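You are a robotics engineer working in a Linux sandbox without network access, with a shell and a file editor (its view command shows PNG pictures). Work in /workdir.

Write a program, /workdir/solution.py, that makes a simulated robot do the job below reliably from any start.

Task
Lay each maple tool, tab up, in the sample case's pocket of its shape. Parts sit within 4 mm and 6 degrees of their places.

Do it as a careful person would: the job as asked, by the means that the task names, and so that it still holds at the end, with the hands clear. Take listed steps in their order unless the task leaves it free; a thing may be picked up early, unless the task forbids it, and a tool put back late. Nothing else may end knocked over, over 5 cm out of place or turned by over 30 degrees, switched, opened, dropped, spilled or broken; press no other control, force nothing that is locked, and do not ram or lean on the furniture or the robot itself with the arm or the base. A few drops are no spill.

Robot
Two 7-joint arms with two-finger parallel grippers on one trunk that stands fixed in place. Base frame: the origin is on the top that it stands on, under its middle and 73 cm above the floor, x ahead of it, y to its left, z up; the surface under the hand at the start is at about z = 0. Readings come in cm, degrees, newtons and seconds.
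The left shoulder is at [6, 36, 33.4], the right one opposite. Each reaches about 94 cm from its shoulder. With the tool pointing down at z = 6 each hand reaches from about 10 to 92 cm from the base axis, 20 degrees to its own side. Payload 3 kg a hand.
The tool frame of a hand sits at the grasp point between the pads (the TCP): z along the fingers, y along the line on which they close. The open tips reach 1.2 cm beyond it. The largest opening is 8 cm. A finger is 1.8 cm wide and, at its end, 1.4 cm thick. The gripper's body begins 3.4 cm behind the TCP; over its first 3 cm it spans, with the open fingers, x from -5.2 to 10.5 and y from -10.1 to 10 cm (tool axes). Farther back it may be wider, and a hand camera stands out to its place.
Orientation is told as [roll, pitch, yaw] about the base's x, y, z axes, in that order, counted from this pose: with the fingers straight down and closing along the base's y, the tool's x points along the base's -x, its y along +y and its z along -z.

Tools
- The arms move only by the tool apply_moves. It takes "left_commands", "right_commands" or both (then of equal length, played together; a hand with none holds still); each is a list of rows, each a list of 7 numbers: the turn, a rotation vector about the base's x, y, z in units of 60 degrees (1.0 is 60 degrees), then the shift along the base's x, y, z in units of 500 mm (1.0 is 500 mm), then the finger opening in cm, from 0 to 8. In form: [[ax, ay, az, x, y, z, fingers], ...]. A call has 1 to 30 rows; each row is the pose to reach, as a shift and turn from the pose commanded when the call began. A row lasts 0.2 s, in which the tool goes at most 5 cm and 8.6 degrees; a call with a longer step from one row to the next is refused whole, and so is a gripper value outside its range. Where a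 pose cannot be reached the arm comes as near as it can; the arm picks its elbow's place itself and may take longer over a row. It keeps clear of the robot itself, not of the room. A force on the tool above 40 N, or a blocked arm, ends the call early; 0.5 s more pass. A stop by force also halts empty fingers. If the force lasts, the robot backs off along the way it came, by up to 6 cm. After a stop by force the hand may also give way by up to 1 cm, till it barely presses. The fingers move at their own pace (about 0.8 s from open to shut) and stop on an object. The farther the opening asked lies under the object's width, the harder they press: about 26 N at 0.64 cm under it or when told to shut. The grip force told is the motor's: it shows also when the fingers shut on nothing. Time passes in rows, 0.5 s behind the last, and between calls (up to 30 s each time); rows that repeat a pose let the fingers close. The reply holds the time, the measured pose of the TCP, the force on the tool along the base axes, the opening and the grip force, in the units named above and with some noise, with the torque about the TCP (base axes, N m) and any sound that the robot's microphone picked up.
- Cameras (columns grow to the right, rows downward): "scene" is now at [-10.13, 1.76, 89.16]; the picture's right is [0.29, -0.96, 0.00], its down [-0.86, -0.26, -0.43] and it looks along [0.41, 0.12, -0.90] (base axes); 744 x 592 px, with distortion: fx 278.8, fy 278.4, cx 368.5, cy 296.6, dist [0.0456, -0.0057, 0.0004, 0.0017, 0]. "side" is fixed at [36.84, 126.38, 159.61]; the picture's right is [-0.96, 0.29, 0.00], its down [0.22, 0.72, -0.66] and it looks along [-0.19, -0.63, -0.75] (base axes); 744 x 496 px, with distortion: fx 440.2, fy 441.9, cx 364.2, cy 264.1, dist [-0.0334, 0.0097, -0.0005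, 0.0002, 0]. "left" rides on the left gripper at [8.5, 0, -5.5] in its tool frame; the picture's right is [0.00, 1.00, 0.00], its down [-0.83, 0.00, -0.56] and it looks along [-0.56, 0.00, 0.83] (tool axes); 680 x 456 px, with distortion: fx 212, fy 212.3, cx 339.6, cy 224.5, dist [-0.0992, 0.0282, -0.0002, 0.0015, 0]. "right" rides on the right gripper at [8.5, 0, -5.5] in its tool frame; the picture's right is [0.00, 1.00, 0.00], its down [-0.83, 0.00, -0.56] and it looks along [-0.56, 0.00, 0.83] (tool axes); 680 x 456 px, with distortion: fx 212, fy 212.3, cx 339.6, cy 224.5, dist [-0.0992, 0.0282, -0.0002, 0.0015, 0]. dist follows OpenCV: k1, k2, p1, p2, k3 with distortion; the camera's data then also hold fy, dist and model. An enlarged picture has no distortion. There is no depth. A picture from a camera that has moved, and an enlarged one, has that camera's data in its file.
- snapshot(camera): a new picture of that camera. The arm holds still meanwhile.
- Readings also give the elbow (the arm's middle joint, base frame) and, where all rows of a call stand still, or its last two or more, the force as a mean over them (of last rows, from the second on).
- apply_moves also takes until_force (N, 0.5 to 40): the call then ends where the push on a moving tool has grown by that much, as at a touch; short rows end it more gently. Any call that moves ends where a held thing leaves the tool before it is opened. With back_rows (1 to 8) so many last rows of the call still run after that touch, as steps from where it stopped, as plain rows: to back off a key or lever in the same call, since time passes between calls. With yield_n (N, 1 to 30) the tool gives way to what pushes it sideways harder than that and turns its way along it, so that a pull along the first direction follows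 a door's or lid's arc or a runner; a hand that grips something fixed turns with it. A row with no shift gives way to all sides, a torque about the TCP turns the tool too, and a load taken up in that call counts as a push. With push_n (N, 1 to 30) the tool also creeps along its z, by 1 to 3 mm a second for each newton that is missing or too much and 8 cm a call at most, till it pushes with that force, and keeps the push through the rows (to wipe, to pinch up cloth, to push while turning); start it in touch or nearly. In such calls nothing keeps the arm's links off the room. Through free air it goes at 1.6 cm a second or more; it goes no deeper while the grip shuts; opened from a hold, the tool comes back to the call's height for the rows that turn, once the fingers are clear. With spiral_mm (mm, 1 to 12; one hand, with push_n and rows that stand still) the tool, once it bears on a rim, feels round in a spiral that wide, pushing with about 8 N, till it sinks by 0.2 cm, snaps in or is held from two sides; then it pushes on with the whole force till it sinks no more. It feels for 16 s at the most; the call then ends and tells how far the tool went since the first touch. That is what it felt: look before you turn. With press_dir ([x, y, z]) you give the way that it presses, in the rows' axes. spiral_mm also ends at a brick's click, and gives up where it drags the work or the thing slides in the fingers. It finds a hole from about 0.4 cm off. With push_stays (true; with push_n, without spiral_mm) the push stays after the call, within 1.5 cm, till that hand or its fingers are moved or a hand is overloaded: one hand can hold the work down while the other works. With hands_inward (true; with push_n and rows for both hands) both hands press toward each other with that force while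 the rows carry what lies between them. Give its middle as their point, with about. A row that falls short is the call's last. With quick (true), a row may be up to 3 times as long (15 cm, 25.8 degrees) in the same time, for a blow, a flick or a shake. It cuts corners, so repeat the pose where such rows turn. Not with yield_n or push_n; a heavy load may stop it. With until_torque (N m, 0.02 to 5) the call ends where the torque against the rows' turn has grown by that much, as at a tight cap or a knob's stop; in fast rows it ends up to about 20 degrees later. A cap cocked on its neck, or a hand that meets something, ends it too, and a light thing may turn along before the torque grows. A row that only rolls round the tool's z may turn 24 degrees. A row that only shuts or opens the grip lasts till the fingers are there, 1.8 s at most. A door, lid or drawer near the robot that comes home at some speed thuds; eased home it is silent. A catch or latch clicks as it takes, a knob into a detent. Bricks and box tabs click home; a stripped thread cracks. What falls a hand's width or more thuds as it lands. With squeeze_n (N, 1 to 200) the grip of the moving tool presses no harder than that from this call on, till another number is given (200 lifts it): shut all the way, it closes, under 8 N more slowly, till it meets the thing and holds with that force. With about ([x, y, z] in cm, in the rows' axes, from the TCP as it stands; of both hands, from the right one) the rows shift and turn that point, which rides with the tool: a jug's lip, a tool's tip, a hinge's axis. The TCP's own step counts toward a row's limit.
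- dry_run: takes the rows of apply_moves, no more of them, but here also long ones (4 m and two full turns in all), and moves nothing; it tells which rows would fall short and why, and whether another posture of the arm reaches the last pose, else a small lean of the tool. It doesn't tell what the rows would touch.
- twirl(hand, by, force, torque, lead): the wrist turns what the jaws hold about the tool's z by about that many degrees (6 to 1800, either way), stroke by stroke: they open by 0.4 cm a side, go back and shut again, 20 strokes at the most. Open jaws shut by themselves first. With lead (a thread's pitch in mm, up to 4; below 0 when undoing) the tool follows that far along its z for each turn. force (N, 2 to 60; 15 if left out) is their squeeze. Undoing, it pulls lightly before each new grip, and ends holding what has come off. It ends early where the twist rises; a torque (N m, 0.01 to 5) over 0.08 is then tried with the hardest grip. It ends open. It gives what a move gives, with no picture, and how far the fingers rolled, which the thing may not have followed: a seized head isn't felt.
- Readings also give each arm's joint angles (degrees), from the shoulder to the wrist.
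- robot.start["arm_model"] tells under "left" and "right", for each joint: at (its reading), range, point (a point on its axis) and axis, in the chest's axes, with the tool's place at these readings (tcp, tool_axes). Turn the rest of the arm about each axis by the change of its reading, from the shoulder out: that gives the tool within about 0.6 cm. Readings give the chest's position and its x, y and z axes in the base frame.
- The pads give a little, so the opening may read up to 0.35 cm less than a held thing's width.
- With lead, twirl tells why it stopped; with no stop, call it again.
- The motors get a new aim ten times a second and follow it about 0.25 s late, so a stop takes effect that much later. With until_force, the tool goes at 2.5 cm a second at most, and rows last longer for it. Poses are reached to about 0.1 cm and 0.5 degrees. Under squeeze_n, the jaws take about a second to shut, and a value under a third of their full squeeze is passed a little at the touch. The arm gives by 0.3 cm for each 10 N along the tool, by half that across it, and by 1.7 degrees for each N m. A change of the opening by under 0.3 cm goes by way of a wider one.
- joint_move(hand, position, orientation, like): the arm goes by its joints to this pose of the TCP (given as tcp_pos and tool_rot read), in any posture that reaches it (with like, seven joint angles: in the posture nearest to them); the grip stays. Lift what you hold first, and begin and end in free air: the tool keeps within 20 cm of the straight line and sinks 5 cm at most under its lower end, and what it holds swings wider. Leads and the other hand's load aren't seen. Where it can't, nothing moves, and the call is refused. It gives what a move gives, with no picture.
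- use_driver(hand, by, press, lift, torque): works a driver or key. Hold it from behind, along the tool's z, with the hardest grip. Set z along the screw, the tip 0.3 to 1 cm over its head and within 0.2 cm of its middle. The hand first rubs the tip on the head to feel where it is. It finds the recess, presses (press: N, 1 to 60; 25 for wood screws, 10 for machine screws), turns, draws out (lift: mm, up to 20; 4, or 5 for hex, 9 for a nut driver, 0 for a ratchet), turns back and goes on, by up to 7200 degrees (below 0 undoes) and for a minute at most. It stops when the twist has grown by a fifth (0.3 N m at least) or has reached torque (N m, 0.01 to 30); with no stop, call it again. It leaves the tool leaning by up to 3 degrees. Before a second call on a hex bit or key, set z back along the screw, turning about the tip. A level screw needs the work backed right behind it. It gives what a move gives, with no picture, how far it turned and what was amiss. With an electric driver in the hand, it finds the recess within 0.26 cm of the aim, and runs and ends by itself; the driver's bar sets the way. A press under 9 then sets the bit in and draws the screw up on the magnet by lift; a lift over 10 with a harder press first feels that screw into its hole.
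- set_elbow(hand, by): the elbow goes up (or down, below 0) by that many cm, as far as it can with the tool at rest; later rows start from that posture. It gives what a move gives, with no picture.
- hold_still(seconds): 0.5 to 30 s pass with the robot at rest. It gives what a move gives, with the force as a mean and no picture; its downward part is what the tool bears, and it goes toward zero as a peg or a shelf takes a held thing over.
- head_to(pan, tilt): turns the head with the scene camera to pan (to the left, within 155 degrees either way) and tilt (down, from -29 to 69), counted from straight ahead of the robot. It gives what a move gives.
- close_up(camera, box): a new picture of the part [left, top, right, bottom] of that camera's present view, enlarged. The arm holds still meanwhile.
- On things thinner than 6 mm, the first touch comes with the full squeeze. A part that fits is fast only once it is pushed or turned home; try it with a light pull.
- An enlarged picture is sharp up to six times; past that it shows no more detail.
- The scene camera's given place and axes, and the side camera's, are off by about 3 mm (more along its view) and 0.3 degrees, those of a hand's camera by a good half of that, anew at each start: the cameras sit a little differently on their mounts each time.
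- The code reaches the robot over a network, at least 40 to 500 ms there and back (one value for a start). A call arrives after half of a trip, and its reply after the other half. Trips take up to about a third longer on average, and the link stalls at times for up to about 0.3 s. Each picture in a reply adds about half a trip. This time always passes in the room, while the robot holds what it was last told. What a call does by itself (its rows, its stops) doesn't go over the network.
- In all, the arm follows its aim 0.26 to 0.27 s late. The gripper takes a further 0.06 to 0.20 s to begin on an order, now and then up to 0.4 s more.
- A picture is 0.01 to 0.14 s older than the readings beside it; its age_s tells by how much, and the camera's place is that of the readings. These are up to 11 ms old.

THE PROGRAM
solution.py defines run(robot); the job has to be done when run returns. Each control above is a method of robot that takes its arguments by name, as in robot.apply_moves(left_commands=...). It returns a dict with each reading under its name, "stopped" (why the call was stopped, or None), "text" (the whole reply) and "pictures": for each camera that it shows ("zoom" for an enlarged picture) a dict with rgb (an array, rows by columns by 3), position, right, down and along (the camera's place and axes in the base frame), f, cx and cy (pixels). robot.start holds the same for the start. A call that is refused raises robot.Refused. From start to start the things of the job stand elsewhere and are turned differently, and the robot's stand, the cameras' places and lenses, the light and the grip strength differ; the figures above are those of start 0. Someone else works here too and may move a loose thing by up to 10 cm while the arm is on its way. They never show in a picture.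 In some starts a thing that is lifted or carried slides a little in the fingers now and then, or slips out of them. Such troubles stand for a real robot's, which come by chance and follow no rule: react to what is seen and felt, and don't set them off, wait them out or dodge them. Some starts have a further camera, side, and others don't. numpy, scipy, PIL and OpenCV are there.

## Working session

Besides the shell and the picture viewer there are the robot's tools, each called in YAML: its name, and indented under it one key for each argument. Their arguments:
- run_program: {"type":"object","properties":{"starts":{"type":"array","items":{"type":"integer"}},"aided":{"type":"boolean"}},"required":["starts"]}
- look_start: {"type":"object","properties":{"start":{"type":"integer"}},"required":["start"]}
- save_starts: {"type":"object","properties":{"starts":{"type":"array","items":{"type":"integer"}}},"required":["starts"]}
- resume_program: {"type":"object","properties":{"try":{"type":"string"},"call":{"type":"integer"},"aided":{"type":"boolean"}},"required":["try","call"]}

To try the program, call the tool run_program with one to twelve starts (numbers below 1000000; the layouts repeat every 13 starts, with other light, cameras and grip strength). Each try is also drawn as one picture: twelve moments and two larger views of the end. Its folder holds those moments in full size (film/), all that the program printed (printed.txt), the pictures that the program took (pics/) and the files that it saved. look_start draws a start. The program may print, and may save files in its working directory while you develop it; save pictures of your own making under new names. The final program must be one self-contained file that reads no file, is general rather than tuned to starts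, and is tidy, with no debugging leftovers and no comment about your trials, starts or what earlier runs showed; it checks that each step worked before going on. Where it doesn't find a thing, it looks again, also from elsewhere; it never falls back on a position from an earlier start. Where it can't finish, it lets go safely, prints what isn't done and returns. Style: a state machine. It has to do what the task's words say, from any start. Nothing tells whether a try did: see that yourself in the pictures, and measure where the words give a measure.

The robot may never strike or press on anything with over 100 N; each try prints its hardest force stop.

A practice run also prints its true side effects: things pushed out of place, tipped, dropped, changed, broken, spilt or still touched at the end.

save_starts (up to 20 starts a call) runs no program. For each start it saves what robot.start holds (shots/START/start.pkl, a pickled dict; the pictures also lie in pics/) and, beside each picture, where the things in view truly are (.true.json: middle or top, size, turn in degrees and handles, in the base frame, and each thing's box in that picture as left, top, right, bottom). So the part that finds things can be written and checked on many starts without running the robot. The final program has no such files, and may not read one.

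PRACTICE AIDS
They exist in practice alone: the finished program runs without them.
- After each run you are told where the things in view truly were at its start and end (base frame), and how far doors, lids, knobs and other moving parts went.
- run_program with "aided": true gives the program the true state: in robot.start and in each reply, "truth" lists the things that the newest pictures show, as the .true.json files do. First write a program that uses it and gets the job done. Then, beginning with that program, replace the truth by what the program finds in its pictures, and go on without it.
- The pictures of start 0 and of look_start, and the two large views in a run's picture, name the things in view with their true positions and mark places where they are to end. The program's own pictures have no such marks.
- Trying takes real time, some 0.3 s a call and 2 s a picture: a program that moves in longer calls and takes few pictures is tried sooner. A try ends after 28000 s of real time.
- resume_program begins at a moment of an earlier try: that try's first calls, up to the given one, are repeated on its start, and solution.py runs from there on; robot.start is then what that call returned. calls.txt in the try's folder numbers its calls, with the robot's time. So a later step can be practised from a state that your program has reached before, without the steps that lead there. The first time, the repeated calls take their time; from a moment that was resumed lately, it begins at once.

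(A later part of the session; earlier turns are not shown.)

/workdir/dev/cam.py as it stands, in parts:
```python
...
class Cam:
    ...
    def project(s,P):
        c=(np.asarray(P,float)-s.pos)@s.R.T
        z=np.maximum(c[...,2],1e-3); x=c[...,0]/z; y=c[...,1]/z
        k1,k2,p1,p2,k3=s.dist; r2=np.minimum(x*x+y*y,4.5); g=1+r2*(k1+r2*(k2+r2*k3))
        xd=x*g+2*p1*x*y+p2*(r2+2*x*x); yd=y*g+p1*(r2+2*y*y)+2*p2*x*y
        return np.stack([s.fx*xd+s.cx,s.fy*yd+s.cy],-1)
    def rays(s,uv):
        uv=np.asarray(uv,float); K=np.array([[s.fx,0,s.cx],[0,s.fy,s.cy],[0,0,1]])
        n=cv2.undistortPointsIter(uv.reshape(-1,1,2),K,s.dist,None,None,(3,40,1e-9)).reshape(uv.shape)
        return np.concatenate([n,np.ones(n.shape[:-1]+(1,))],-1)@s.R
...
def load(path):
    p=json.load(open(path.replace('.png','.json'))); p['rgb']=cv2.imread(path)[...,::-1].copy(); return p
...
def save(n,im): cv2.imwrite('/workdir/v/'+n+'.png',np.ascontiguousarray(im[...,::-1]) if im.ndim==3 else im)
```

View /workdir/v/a.png

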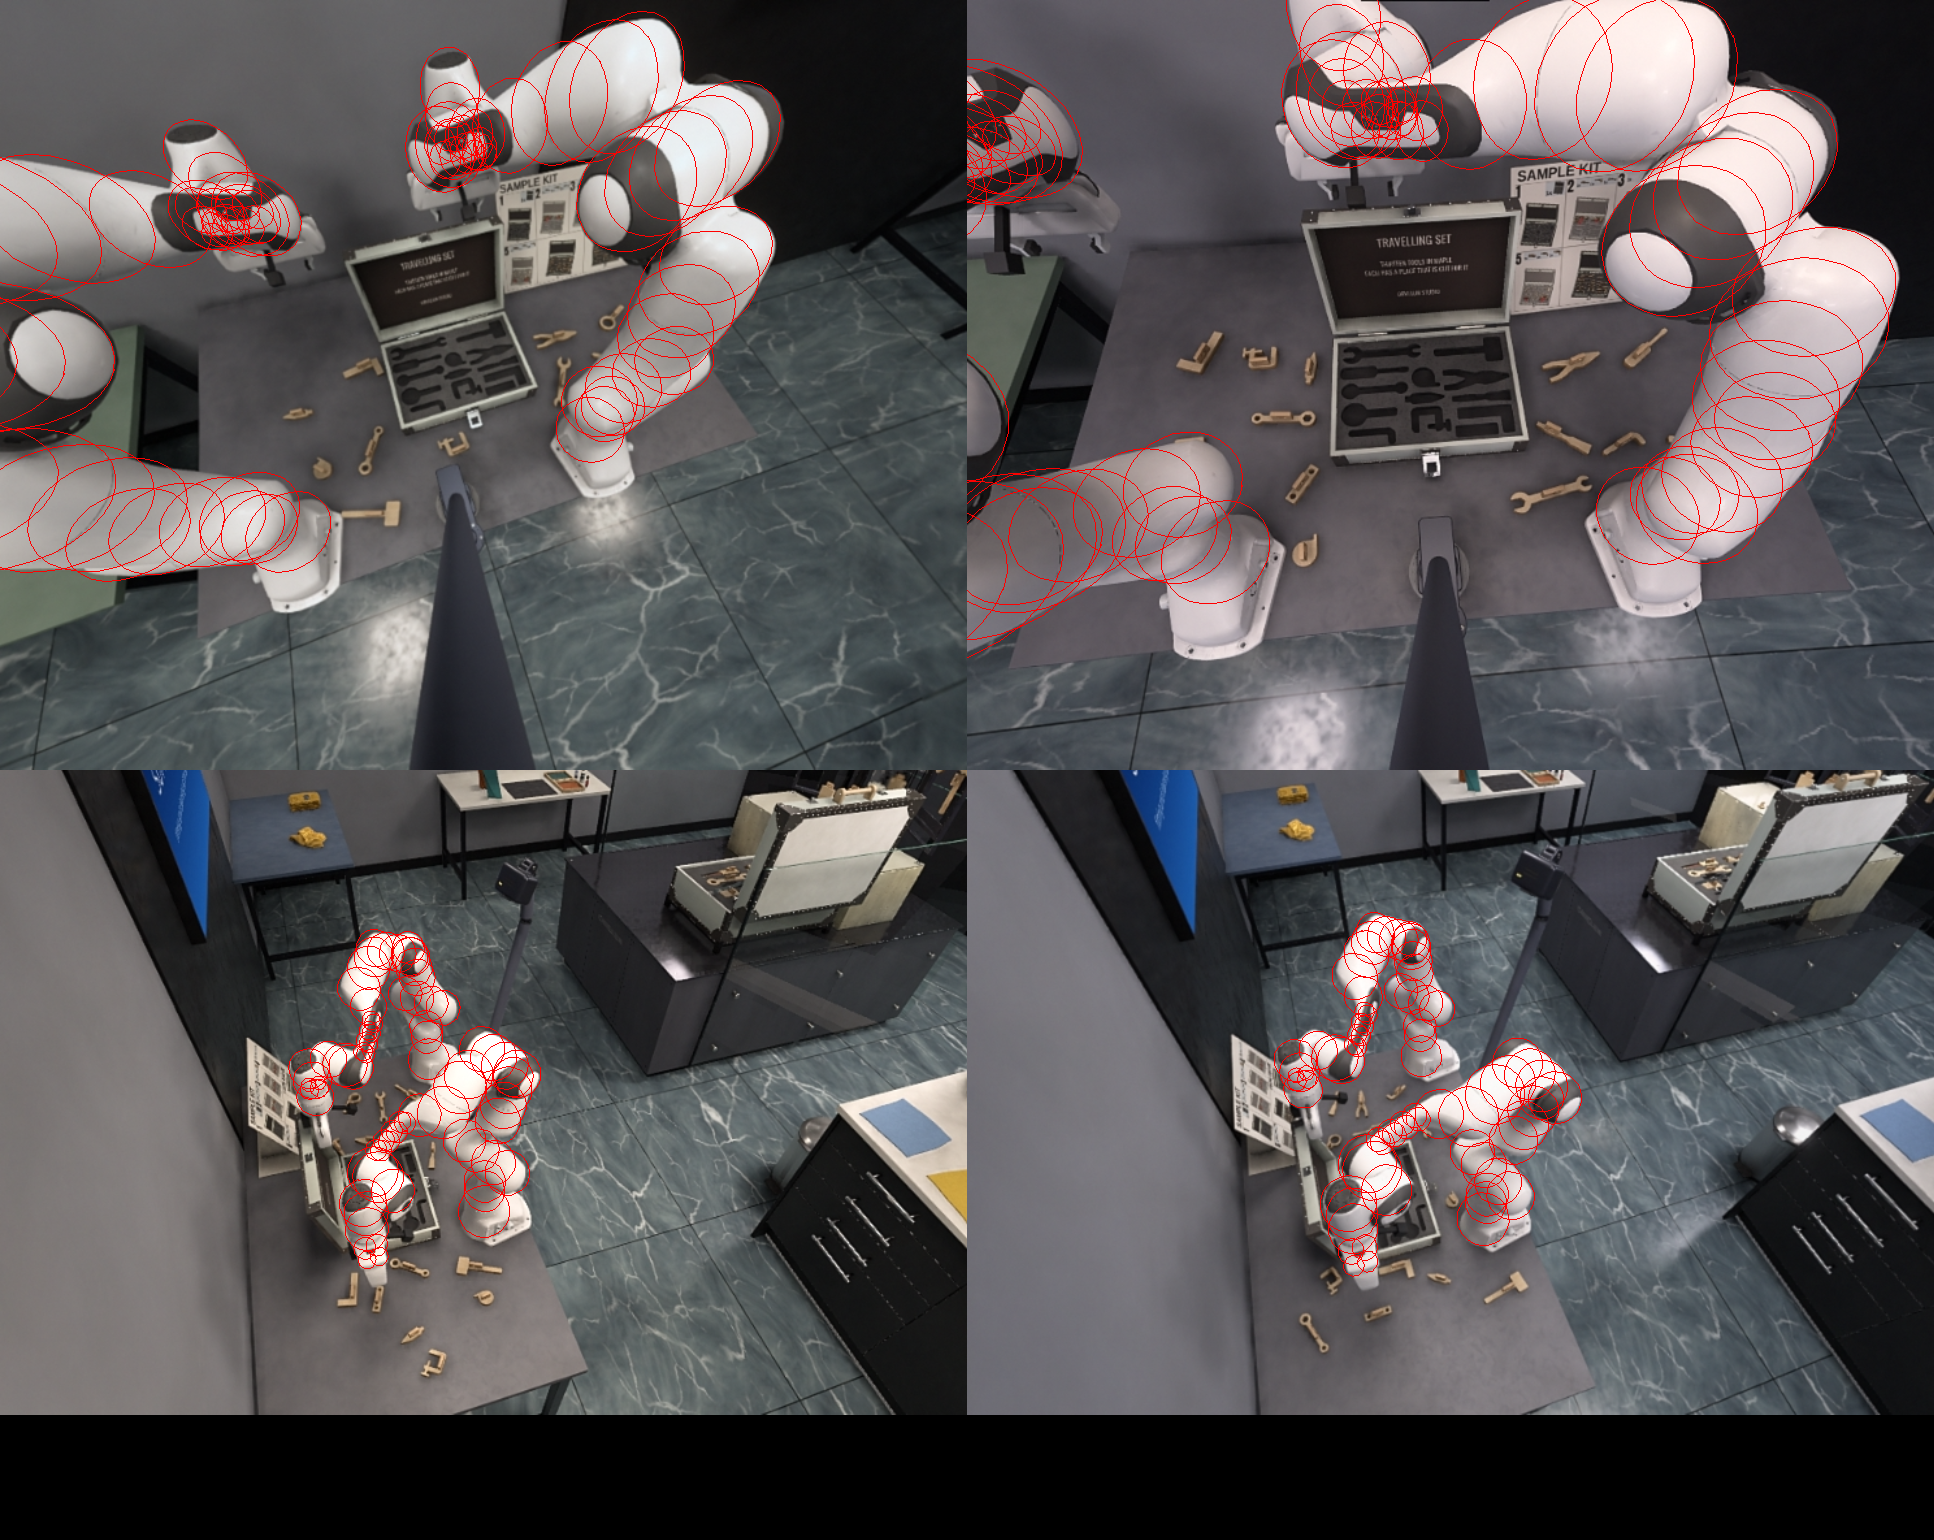

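```bash
cd /workdir; cat > dev/mot.py <<'E'
import numpy as np
from scipy.spatial.transform import Rotation as Rot
R0=np.diag([-1.,1,-1])
def rpy2R(r): return Rot.from_euler('xyz',r,degrees=True).as_matrix()@R0
def R2rpy(R): return Rot.from_matrix(R@R0).as_euler('xyz',degrees=True)
class M:
    def __init__(s,robot): s.r=robot; s.last=robot.start; s.g={'left':8,'right':8}
    def pose(s,h): return np.array(s.last[h+'_tcp_pos']),rpy2R(s.last[h+'_tool_rot'])
    def go(s,h,p=None,rpy=None,R=None,g=None,step=3.0,**k):
        p0,Ra=s.pose(h); p=p0 if p is None else np.array(p,float)
        R=(Ra if rpy is None else rpy2R(rpy)) if R is None else R
        if g is not None: s.g[h]=g
        w=Rot.from_matrix(R@Ra.T).as_rotvec(degrees=True); d=p-p0
        n=int(max(np.linalg.norm(d)/step,np.linalg.norm(w)/7,0)+1)
        if n>29: n=29
        rows=[[*(w*i/n/60),*(d*i/n/50),s.g[h]] for i in list(range(1,n+1))+[n]]
        s.last=s.r.apply_moves(**{h+'_commands':[[float(x) for x in r] for r in rows]},**k)
        print(h,'->',p,'got',s.last[h+'_tcp_pos'],s.last[h+'_tool_rot'],s.last[h+'_joint angles'],s.last['stopped'],s.last[h+'_force'],s.last['t'])
        return s.last
E
cat > solution.py <<'E'
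import sys; sys.path.insert(0,'/workdir/dev')
from mot import *
def run(robot):
    m=M(robot)
    robot.close_up(camera='side',box=[170,190,380,380])
    m.go('left',[38,56,22],[0,0,0])
    m.go('right',[33,-15,35],[0,0,0])
    robot.close_up(camera='side',box=[170,190,380,380])
    robot.close_up(camera='side',box=[290,50,480,300])
    # hand seen from side
    robot.close_up(camera='side',box=[240,330,380,430])
    m.go('left',[45,60,25],[0,0,-60])
    m.go('left',[62,55,25],[0,0,-90])
    robot.snapshot(camera='left')
    m.go('left',[62,58,20],[-25,0,-90])
    robot.snapshot(camera='left')
    m.go('left',[55,58,30],[0,0,-90])
    m.go('left',[45,58,30],[0,0,0])
    m.go('right',[35,-10,35],[0,0,0])
    m.go('right',[35,-10,35],[0,60,0])
    robot.snapshot(camera='right')
    robot.snapshot(camera='scene')
    print(robot.head_to(pan=0,tilt=45)['text'])
    robot.snapshot(camera='scene')
E
```

```text
(no output)
```

run_program:
  starts: [7]

```text
start 7: the program ran to its end; ended at 26 s after 19 calls; force stops 0; side effects: none; picture: runs/004_start7/film.png
truly, at the start (base frame, cm): maple open spanner middle [14.8, -8.0, 1.8], turned 103.0 degrees; maple mallet middle [7.0, 57.5, 1.8], turned -168.0 degrees; maple stubby driver middle [32.6, -9.5, 1.8], turned 0.0 degrees; maple tape measure middle [13.0, 25.4, 1.8], turned -73.0 degrees; maple pliers middle [33.3, -22.9, 1.8], turned -99.0 degrees; maple ring spanner middle [62.0, 53.1, 1.8], turned 114.0 degrees; maple plumb bob middle [24.3, 48.5, 1.8], turned -33.0 degrees; maple dusting brush middle [42.7, -25.9, 1.8], turned 63.0 degrees; maple magnifier middle [47.6, -7.1, 1.8], turned 48.0 degrees; maple clamp middle [54.8, 40.0, 1.8], turned 113.0 degrees; maple try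 square middle [36.1, 43.2, 1.8], turned -180.0 degrees; maple angle key middle [19.4, -24.8, 1.8], turned 37.0 degrees; maple pocket level middle [43.7, 53.1, 1.8], turned -177.0 degrees; sample case lid middle [51.9, 20.0, 18.5], turned to 102.0 degrees (shut 0.0, open 102.0); sample case middle [32.5, 20.0, 3.2], turned -90.0 degrees; leaflet middle [66.6, -24.8, 13.3], turned -91.0 degrees
truly, at the end (base frame, cm): maple open spanner middle [14.8, -8.0, 1.8], turned 103.0 degrees; maple mallet middle [7.0, 57.5, 1.8], turned -168.0 degrees; maple stubby driver middle [32.6, -9.5, 1.8], turned 0.0 degrees; maple tape measure middle [13.0, 25.4, 1.8], turned -73.0 degrees; maple pliers middle [33.3, -22.9, 1.8], turned -99.0 degrees; maple ring spanner middle [62.0, 53.1, 1.8], turned 114.0 degrees; maple plumb bob middle [24.3, 48.5, 1.8], turned -33.0 degrees; maple dusting brush middle [42.7, -25.9, 1.8], turned 63.0 degrees; maple magnifier middle [47.6, -7.1, 1.8], turned 48.0 degrees; maple clamp middle [54.8, 40.0, 1.8], turned 113.0 degrees; maple try square middle [36.1, 43.2, 1.8], turned -180.0 degrees; maple angle key middle [19.4, -24.8, 1.8], turned 37.0 degrees; maple pocket level middle [43.7, 53.1, 1.8], turned -177.0 degrees; sample case lid middle [51.9, 20.0, 18.5], turned to 102.0 degrees (shut 0.0, open 102.0); leaflet middle [66.6, -24.8, 13.3], turned -91.0 degrees; sample case middle [32.5, 20.0, 3.2], turned -90.0 degrees
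truly, parts that move: sample case lid turns from 0 (shut) to 102 (open) degrees: 102 at the start, 102 to 102 on the way, 102 at the end
left -> [38. 56. 22.] got [38.0, 55.91, 21.87] [0.0, 0.0, 0.0] [-22.8, -19.6, -9.8, 157.9, -4.9, 41.5, -28.3] None [0.4, 1.3, 0.3] 2.3
right -> [ 33. -15.  35.] got [32.89, -15.0, 35.06] [0.0, 0.0, 0.0] [34.8, -38.6, 2.9, 151.7, 2.0, 66.9, 36.2] None [0.1, -0.2, 0.8] 5.0
left -> [45. 60. 25.] got [45.0, 60.06, 25.06] [-0.1, 0.0, -60.1] [-13.2, -9.3, -18.5, 141.6, -3.9, 47.4, -88.9] None [-0.2, 0.2, -0.6] 8.6
left -> [62. 55. 25.] got [61.98, 55.06, 25.02] [0.3, -0.2, -90.0] [-7.3, 12.5, -12.1, 115.3, 3.6, 52.3, -111.3] None [-0.8, 0.1, 0.5] 11.5
left -> [62. 58. 20.] got [62.05, 57.94, 20.03] [-25.3, 0.3, -90.1] [-8.2, 32.3, -13.0, 90.9, -2.1, 81.2, -109.9] None [0.0, -0.3, 0.0] 14.2
left -> [55. 58. 30.] got [54.95, 58.01, 29.86] [0.2, -0.1, -90.1] [-10.0, 0.1, -14.3, 123.6, 0.2, 56.2, -114.5] None [-0.2, 0.2, 0.8] 16.4
left -> [45. 58. 30.] got [45.12, 58.04, 30.08] [-0.1, -0.1, 0.4] [-17.8, -15.1, -11.3, 139.8, -3.4, 55.0, -26.4] None [-0.8, 0.5, -0.4] 19.9
right -> [ 35. -10.  35.] got [35.0, -9.91, 35.17] [0.0, 0.0, 0.1] [35.5, -28.9, 5.9, 144.4, 3.1, 64.5, 39.3] None [0.1, -1.6, 0.9] 21.2
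right -> [ 35. -10.  35.] got [35.04, -10.13, 34.71] [0.0, 59.7, -0.2] [32.8, 4.9, -5.9, 115.3, 26.0, 114.4, 25.4] None [0.0, 0.4, -0.1] 23.9
t: 25.9
left_tcp_pos: [45.13, 58.03, 30.08]
left_tool_rot: [-0.1, -0.1, 0.3]
left_force: [-0.2, 0.5, -0.1]
left_ft_torque: [0.01, 0.0, 0.01]
left_gripper_width: 8.0
left_finger_force: 0.0
left_joint angles: [-17.8, -15.1, -11.3, 139.8, -3.4, 55.0, -26.4]
left_elbow: [5.14, 37.57, 65.93]
right_tcp_pos: [35.03, -10.14, 34.71]
right_tool_rot: [0.0, 59.7, -0.2]
right_force: [0.5, -0.3, 0.3]
right_ft_torque: [0.04, 0.0, 0.0]
right_gripper_width: 8.02
right_finger_force: 0.2
right_joint angles: [32.8, 4.9, -5.9, 115.3, 26.0, 114.3, 25.4]
right_elbow: [15.64, -30.6, 64.24]
chest position: [0.01, 0.01, 33.4]
chest axes: [[1.0, 0.0, 0.0], [0.0, 1.0, 0.0], [0.0, 0.0, 1.0]]
head pan, tilt: [0.0, 45.0]
```

```bash
cd /workdir/dev; ls ../runs/004_start7/pics/*.png; cat >> cam.py <<'E'
def sheet(paths,name='a',cols=3,w=660):
    ims=[]
    for p in paths:
        im=cv2.imread(p)[...,::-1] if isinstance(p,str) else p
        if im.ndim==2: im=np.dstack([im]*3)
        im=cv2.resize(im,(w,int(im.shape[0]*w/im.shape[1])),interpolation=cv2.INTER_AREA if w<im.shape[1] else cv2.INTER_CUBIC)
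        if isinstance(p,str): cv2.putText(im,p.split('/')[-1],(5,18),0,0.55,(255,255,0),1)
        ims.append(im)
    rows=[]
    for i in range(0,len(ims),cols):
        r=ims[i:i+cols]; h=max(x.shape[0] for x in r); o=np.zeros((h,w*cols,3),'u1')
        for j,x in enumerate(r): o[:x.shape[0],j*w:(j+1)*w]=x
        rows.append(o)
    save(name,np.vstack(rows))
E
python3 -c "
from cam import *
sheet(sorted(glob.glob('../runs/004_start7/pics/*.png'))[4:])"
```

```text
../runs/004_start7/pics/000_left.png
../runs/004_start7/pics/000_right.png
../runs/004_start7/pics/000_scene.png
../runs/004_start7/pics/000_side.png
../runs/004_start7/pics/001_zoom.png
../runs/004_start7/pics/005_zoom.png
../runs/004_start7/pics/006_zoom.png
../runs/004_start7/pics/007_zoom.png
../runs/004_start7/pics/011_left.png
../runs/004_start7/pics/013_left.png
../runs/004_start7/pics/019_right.png
../runs/004_start7/pics/020_scene.png
../runs/004_start7/pics/022_scene.png
```

View /workdir/v/a.png

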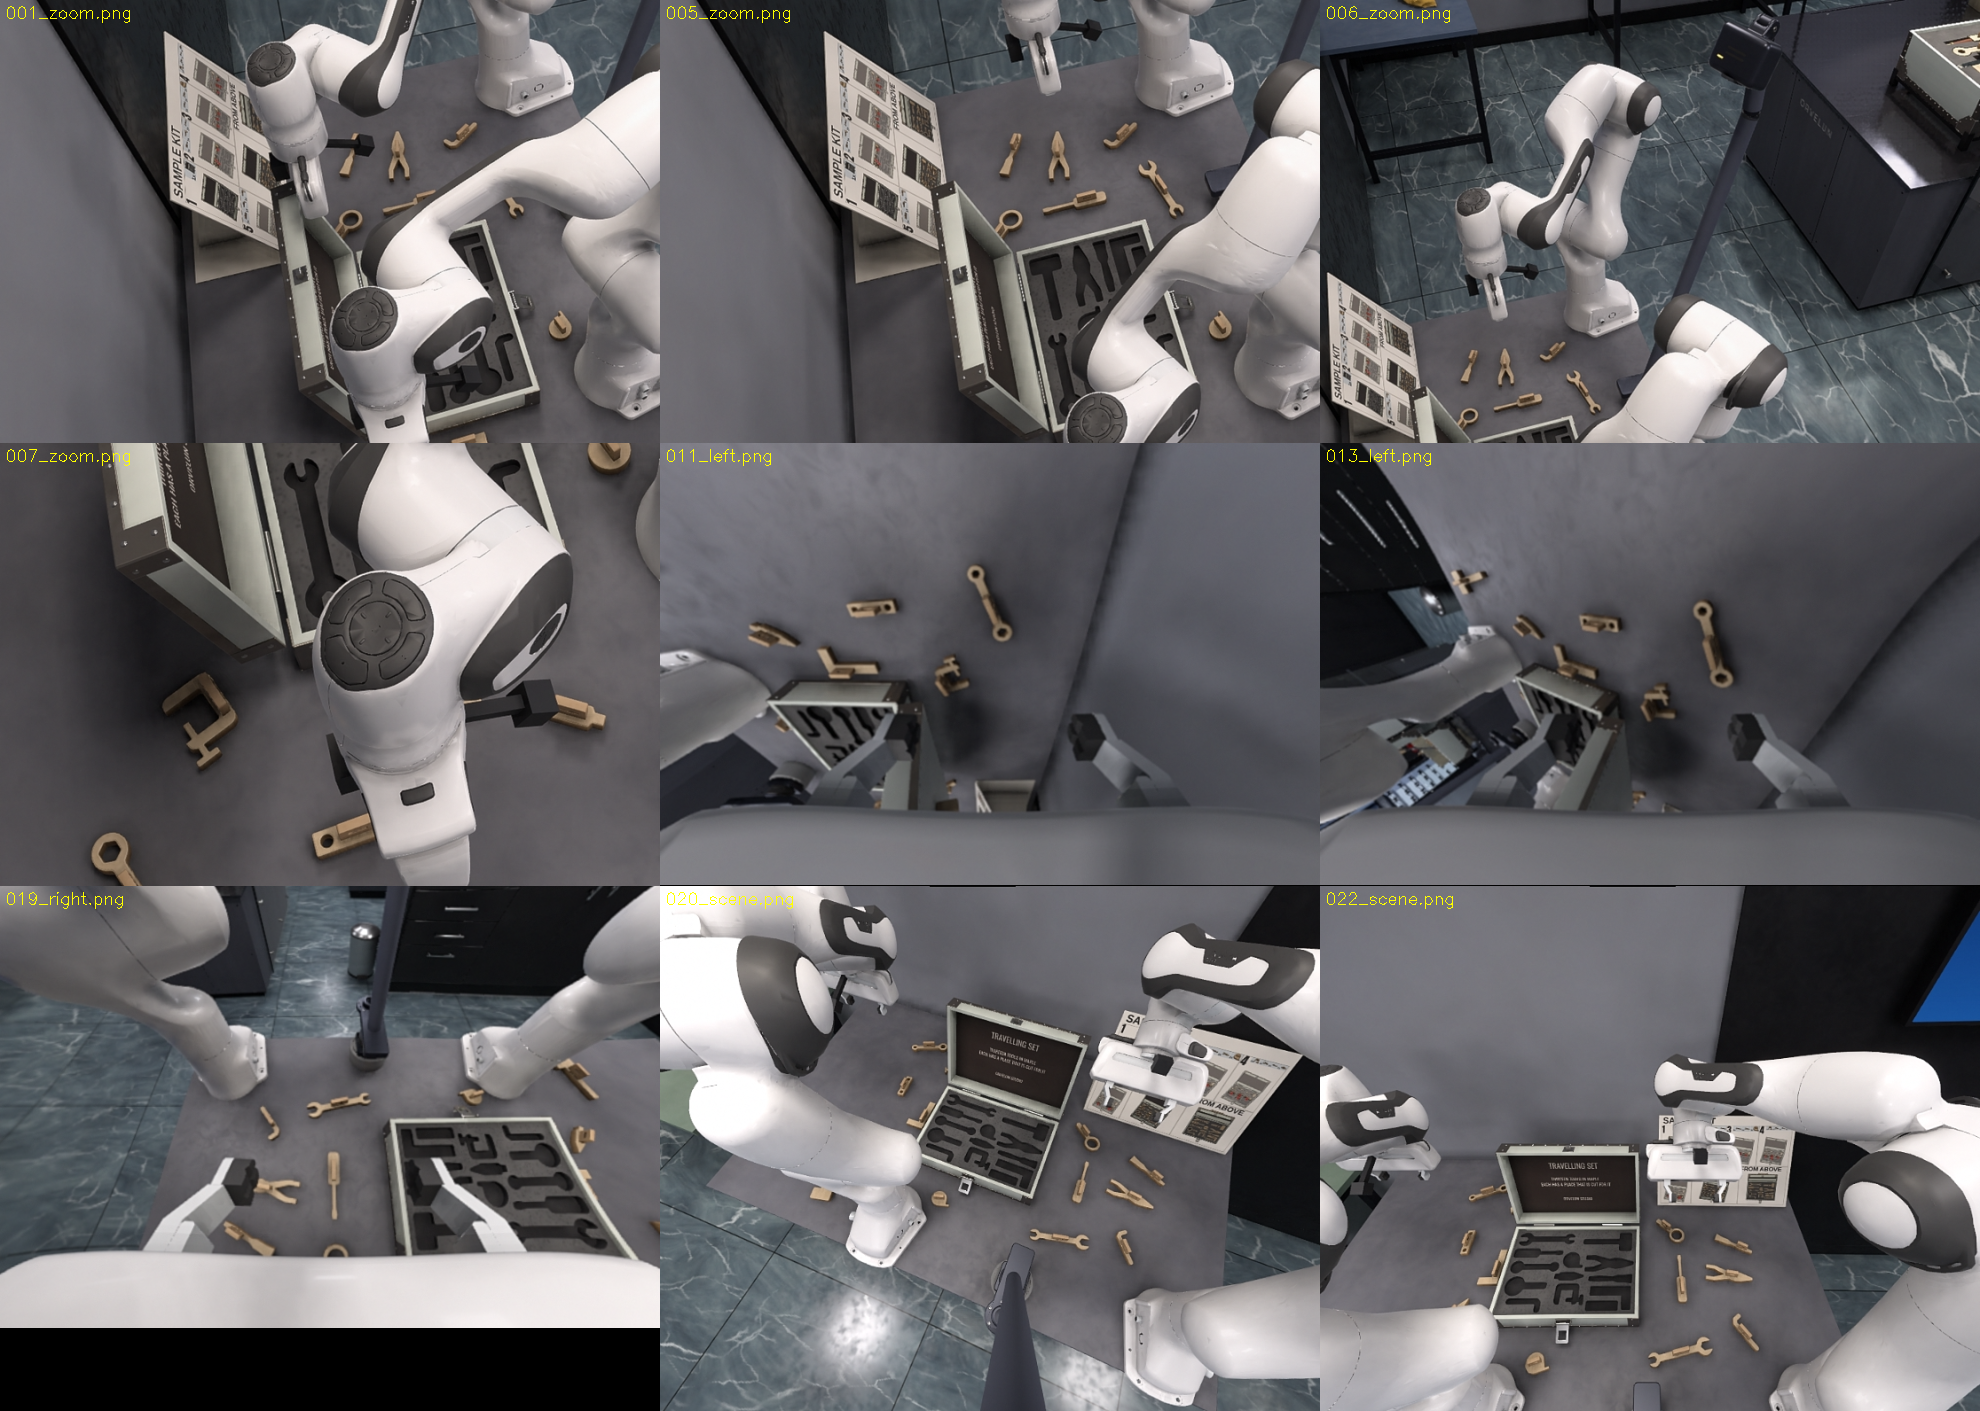

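```bash
cd /workdir; cat > solution.py <<'E'
import sys,pickle; sys.path.insert(0,'/workdir/dev')
from mot import *
from cam import Cam
def run(robot):
    m=M(robot); out=[]
    def zoom(cn,P,rad):
        pic=robot.snapshot(camera=cn)['pictures'][cn]; c=Cam(pic); uv=c.project(P); r=rad*c.fx/np.linalg.norm(P-c.pos)
        z=robot.close_up(camera=cn,box=[int(uv[0]-r),int(uv[1]-r*.8),int(uv[0]+r),int(uv[1]+r*.8)])
        out.append({k:v for k,v in z.items()}|{'last':m.last}); 
    robot.head_to(pan=0,tilt=45)
    m.go('left',[38,60,30],[0,0,0])
    m.go('right',[30,-15,35],[0,0,0])
    m.go('right',[30,-10,35],[0,50,0],g=2)
    p,R=m.pose('right'); zoom('scene',p-8*R[:,2],20)
    m.go('right',R=R@Rot.from_euler('z',-90,degrees=True).as_matrix())
    p,R=m.pose('right'); zoom('scene',p-8*R[:,2],20)
    m.go('right',R=R@Rot.from_euler('z',-90,degrees=True).as_matrix())
    p,R=m.pose('right'); zoom('scene',p-8*R[:,2],20)
    m.go('right',R=R@Rot.from_euler('z',180-1,degrees=True).as_matrix())
    m.go('right',[25,-22,25],[0,60,0],g=8)
    out.append(robot.snapshot(camera='right'))
    m.go('right',[25,-22,25],[0,60,-40])
    out.append(robot.snapshot(camera='right'))
    m.go('right',[25,-2,25],[0,60,0])
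    out.append(robot.snapshot(camera='right'))
    m.go('right',[25,-2,25],[0,85,0])
    out.append(robot.snapshot(camera='right'))
    pickle.dump(out,open('out.pkl','wb'))
E
```

```text
(no output)
```

run_program:
  starts: [7]

```text
start 7: the program ran to its end; ended at 33 s after 21 calls; force stops 0; side effects: none; picture: runs/005_start7/film.png
truly, at the start (base frame, cm): maple open spanner middle [14.8, -8.0, 1.8], turned 103.0 degrees; maple mallet middle [7.0, 57.5, 1.8], turned -168.0 degrees; maple stubby driver middle [32.6, -9.5, 1.8], turned 0.0 degrees; maple tape measure middle [13.0, 25.4, 1.8], turned -73.0 degrees; maple pliers middle [33.3, -22.9, 1.8], turned -99.0 degrees; maple ring spanner middle [62.0, 53.1, 1.8], turned 114.0 degrees; maple plumb bob middle [24.3, 48.5, 1.8], turned -33.0 degrees; maple dusting brush middle [42.7, -25.9, 1.8], turned 63.0 degrees; maple magnifier middle [47.6, -7.1, 1.8], turned 48.0 degrees; maple clamp middle [54.8, 40.0, 1.8], turned 113.0 degrees; maple try square middle [36.1, 43.2, 1.8], turned -180.0 degrees; maple angle key middle [19.4, -24.8, 1.8], turned 37.0 degrees; maple pocket level middle [43.7, 53.1, 1.8], turned -177.0 degrees; sample case lid middle [51.9, 20.0, 18.5], turned to 102.0 degrees (shut 0.0, open 102.0); sample case middle [32.5, 20.0, 3.2], turned -90.0 degrees; leaflet middle [66.6, -24.8, 13.3], turned -91.0 degrees
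truly, at the end (base frame, cm): maple open spanner middle [14.8, -8.0, 1.8], turned 103.0 degrees; maple mallet middle [7.0, 57.5, 1.8], turned -168.0 degrees; maple stubby driver middle [32.6, -9.5, 1.8], turned 0.0 degrees; maple tape measure middle [13.0, 25.4, 1.8], turned -73.0 degrees; maple pliers middle [33.3, -22.9, 1.8], turned -99.0 degrees; maple ring spanner middle [62.0, 53.1, 1.8], turned 114.0 degrees; maple plumb bob middle [24.3, 48.5, 1.8], turned -33.0 degrees; maple dusting brush middle [42.7, -25.9, 1.8], turned 63.0 degrees; maple magnifier middle [47.6, -7.1, 1.8], turned 48.0 degrees; maple clamp middle [54.8, 40.0, 1.8], turned 113.0 degrees; maple try square middle [36.1, 43.2, 1.8], turned -180.0 degrees; maple angle key middle [19.4, -24.8, 1.8], turned 37.0 degrees; maple pocket level middle [43.7, 53.1, 1.8], turned -177.0 degrees; sample case latch middle [17.9, 20.0, 3.7], turned to 125.0 degrees (shut 0.0, open 125.0); sample case middle [32.5, 20.0, 3.2], turned -90.0 degrees; sample case lid middle [51.9, 20.0, 18.5], turned to 102.0 degrees (shut 0.0, open 102.0)
truly, parts that move: sample case lid turns from 0 (shut) to 102 (open) degrees: 102 at the start, 102 to 102 on the way, 102 at the end; sample case latch turns from 0 (shut) to 125 (open) degrees: 125 at the start, 125 to 125 on the way, 125 at the end
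left -> [38. 60. 30.] got [37.85, 60.06, 29.98] [0.0, 0.0, 0.1] [-24.3, -24.4, -12.4, 148.3, -6.1, 55.8, -32.2] None [0.6, 0.2, 0.1] 3.3
right -> [ 30. -15.  35.] got [29.84, -14.98, 35.04] [0.0, 0.0, 0.0] [36.6, -43.7, 4.2, 154.8, 3.2, 68.8, 38.5] None [-0.4, -1.1, -0.6] 6.1
right -> [ 30. -10.  35.] got [30.2, -10.02, 34.93] [0.2, 50.0, 0.1] [38.9, -8.1, -6.8, 127.5, 24.3, 104.1, 28.9] None [-0.3, -0.3, 0.6] 8.6
right -> [ 30.2  -10.02  34.93] got [30.17, -10.07, 34.94] [49.8, -0.2, 89.9] [42.3, -8.4, -10.1, 127.8, 24.0, 103.7, -60.7] None [0.4, 0.2, 0.2] 12.6
right -> [ 30.17 -10.07  34.94] got [30.19, -10.02, 34.94] [0.1, -49.9, 179.9] [46.1, -8.3, -13.6, 127.5, 23.6, 103.8, -150.2] None [0.0, 0.3, 0.2] 16.6
right -> [ 30.19 -10.02  34.94] got [30.15, -10.02, 34.91] [0.6, 50.1, 1.4] [39.3, -7.9, -7.0, 127.3, 24.0, 104.4, 28.2] None [-0.4, 0.1, 0.6] 23.2
right -> [ 25. -22.  25.] got [24.73, -22.08, 25.04] [0.9, 60.0, 0.4] [32.5, -10.2, -12.7, 148.3, 16.8, 99.0, 14.9] None [0.0, 0.3, 0.5] 25.3
right -> [ 25. -22.  25.] got [25.22, -22.01, 25.01] [-0.6, 60.2, -40.3] [24.5, -22.8, -20.9, 161.2, 32.5, 87.6, 32.4] None [-0.6, 0.0, 0.6] 27.7
right -> [25. -2. 25.] got [24.98, -1.8, 24.88] [-0.1, 59.7, 0.0] [44.6, 6.7, -2.3, 129.0, 35.8, 94.9, 28.0] None [-0.3, 0.3, 0.2] 30.3
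right -> [25. -2. 25.] got [25.14, -2.07, 25.06] [1.2, 85.1, 1.2] [39.6, 21.3, -2.0, 120.4, 42.5, 115.3, 24.2] None [-0.3, 0.3, 0.9] 32.3
```

```bash
cd /workdir/dev; python3 - <<'E'
from cam import *; from mot import *
out=pickle.load(open(sorted(glob.glob('../runs/*/out.pkl'))[-1],'rb'))
ims=[]
for i,ax in ((0,1),(1,0),(2,1)):
    o=out[i]; c=Cam(o['pictures']['zoom']); p=np.array(o['last']['right_tcp_pos']);R=rpy2R(o['last']['right_tool_rot'])
    res=.04; a=np.arange(-13,13,res); z=np.arange(-20,4,res); Z,A=np.meshgrid(z,a,indexing='ij')
    P=p+A[...,None]*R[:,ax]+Z[...,None]*R[:,2]; uv=c.project(P).astype('f4')
    im=cv2.remap(c.rgb,uv[...,0],uv[...,1],cv2.INTER_CUBIC)
    print('view dir in tool',(p-c.pos)@R, o['last']['right_gripper_width'])
    for t in range(-12,13,2): cv2.line(im,(int((t+13)/res),0),(int((t+13)/res),600),(255,0,0) if t==0 else (0,160,160),1)
    for t in range(-20,4,2): cv2.line(im,(0,int((t+20)/res)),(650,int((t+20)/res)),(255,0,0) if t==0 else (0,160,160),1)
    ims.append(im)
ims+=[o['pictures']['right']['rgb'] for o in out[3:]]
sheet(ims,w=650)
E
```

```text
view dir in tool [-67.87138443 -10.11176907   7.2416505 ] 1.99
view dir in tool [ 10.20131174 -67.81426555   7.48069027] 1.99
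view dir in tool [67.86701914  9.94067965  7.3871646 ] 1.99
```

View /workdir/v/a.png

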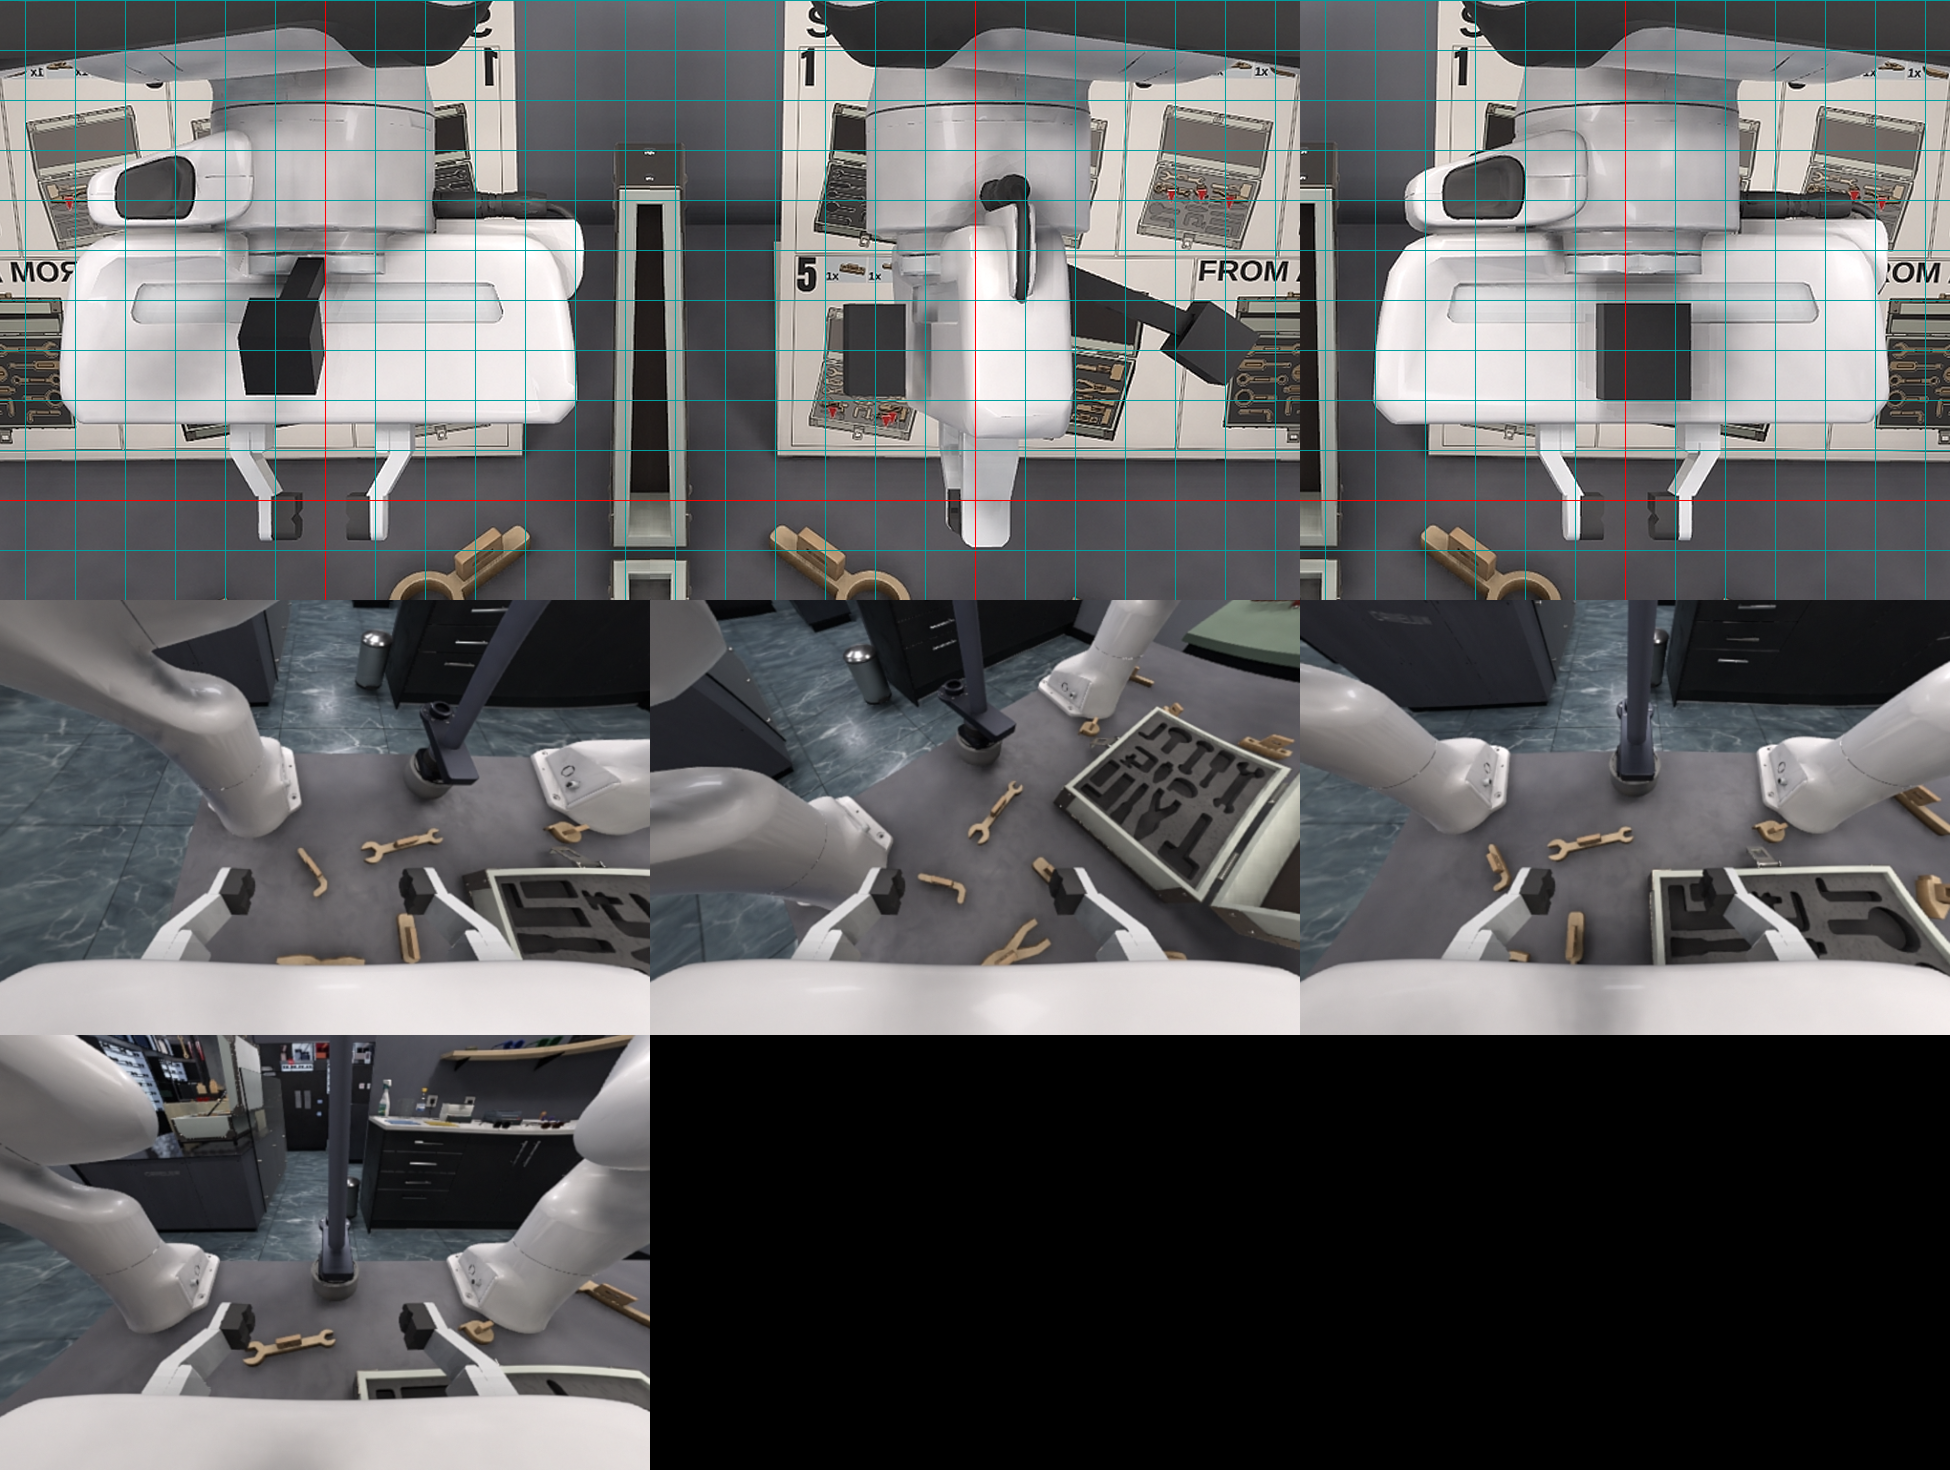

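```bash
cd /workdir/dev; cat >> cam.py <<'E'
import itertools
def wire(im,c,centre,half,R=np.eye(3),k=1,col=(255,0,0)):
    S=np.array(list(itertools.product((-1,1),repeat=3)));P=np.array(centre)+(S*half)@np.array(R).T
    for i in range(8):
        for j in range(i):
            if np.abs(S[i]-S[j]).sum()==2:
                L=P[i]+np.linspace(0,1,12)[:,None]*(P[j]-P[i])
                if ((L-c.pos)@c.R[2]).min()>1: cv2.polylines(im,[((c.project(L)+.5)*k*16-8).astype('i4')],False,col,1,cv2.LINE_AA,4)
def tri(obs):
    A=np.zeros((3,3));b=np.zeros(3)
    for c,uv in obs:
        d=c.rays(np.array(uv,float));d/=np.linalg.norm(d);Mx=np.eye(3)-np.outer(d,d);A+=Mx;b+=Mx@c.pos
    return np.linalg.solve(A,b)
E
python3 - <<'E'
from cam import *; from mot import *
out=pickle.load(open('../runs/005_start7/out.pkl','rb'))
cs=[Cam(o['pictures']['right']) for o in out[3:]]
k=680/650
def u(x,y): return (x*k,y*k)
print('plate front', tri([(cs[0],u(462,783-600)),(cs[1],u(1003-650,732-600)),(cs[2],u(1637-1300,778-600)),(cs[3],u(338,1275-1035))]))
print('mast root', tri([(cs[0],u(451,738-600)),(cs[1],u(977-650,708-600)),(cs[2],u(1638-1300,742-600)),(cs[3],u(338,1245-1035))]))
def ony(c,uv):
    d=c.rays(np.array(uv,float));return c.pos-d*c.pos[1]/d[1]
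print(ony(cs[0],u(510,2)),ony(cs[0],u(480,70)),ony(cs[1],u(963-650,2)))
c=Cam(load('../runs/004_start7/pics/006_zoom.png'));k=680/660*744/680
print(ony(c,u(1750-1320,110)),ony(c,u(1690-1320,280)))
ims=[]
P='../runs/004_start7/pics/'
for c in [cs[0],cs[1]]+[Cam(load(P+n+'.png')) for n in('005_zoom','007_zoom','011_left','020_scene')]:
    kk=960/c.rgb.shape[1]; im=cv2.resize(np.clip(c.rgb*1.3,0,255).astype('u1'),None,fx=kk,fy=kk)
    wire(im,c,[32.5,20,3.2],[13.1,18,3.2],k=kk)
    Rl=Rot.from_euler('y',102,degrees=True).as_matrix()
    wire(im,c,np.array([46,20,6.5])+Rl@[-13.5,0,2.2],[13.1,18,2.2],Rl,k=kk)
    wire(im,c,[66.6,-24.8,13.25],[9.65,21,13.25],Rot.from_euler('z',-1,degrees=True).as_matrix(),k=kk,col=(0,255,0))
    wire(im,c,[35.5,20,-1],[42.5,68,1],k=kk,col=(0,255,255))
    for y in(-36,36): wire(im,c,[2,y,1],[11.3,9.5,1],k=kk,col=(255,255,0))
    ims.append(im)
sheet(ims,w=960,cols=2)
E
```

```text
plate front [7.05145024 0.1305417  9.66622745]
mast root [-1.03535454  0.55194221  9.95724252]
[-6.78625944  0.         26.39017944] [-4.28464067  0.         20.55939578] [-3.59245901  0.         25.18622514]
[-15.55796671   0.          82.26882998] [-8.47859449  0.         44.11679758]
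```

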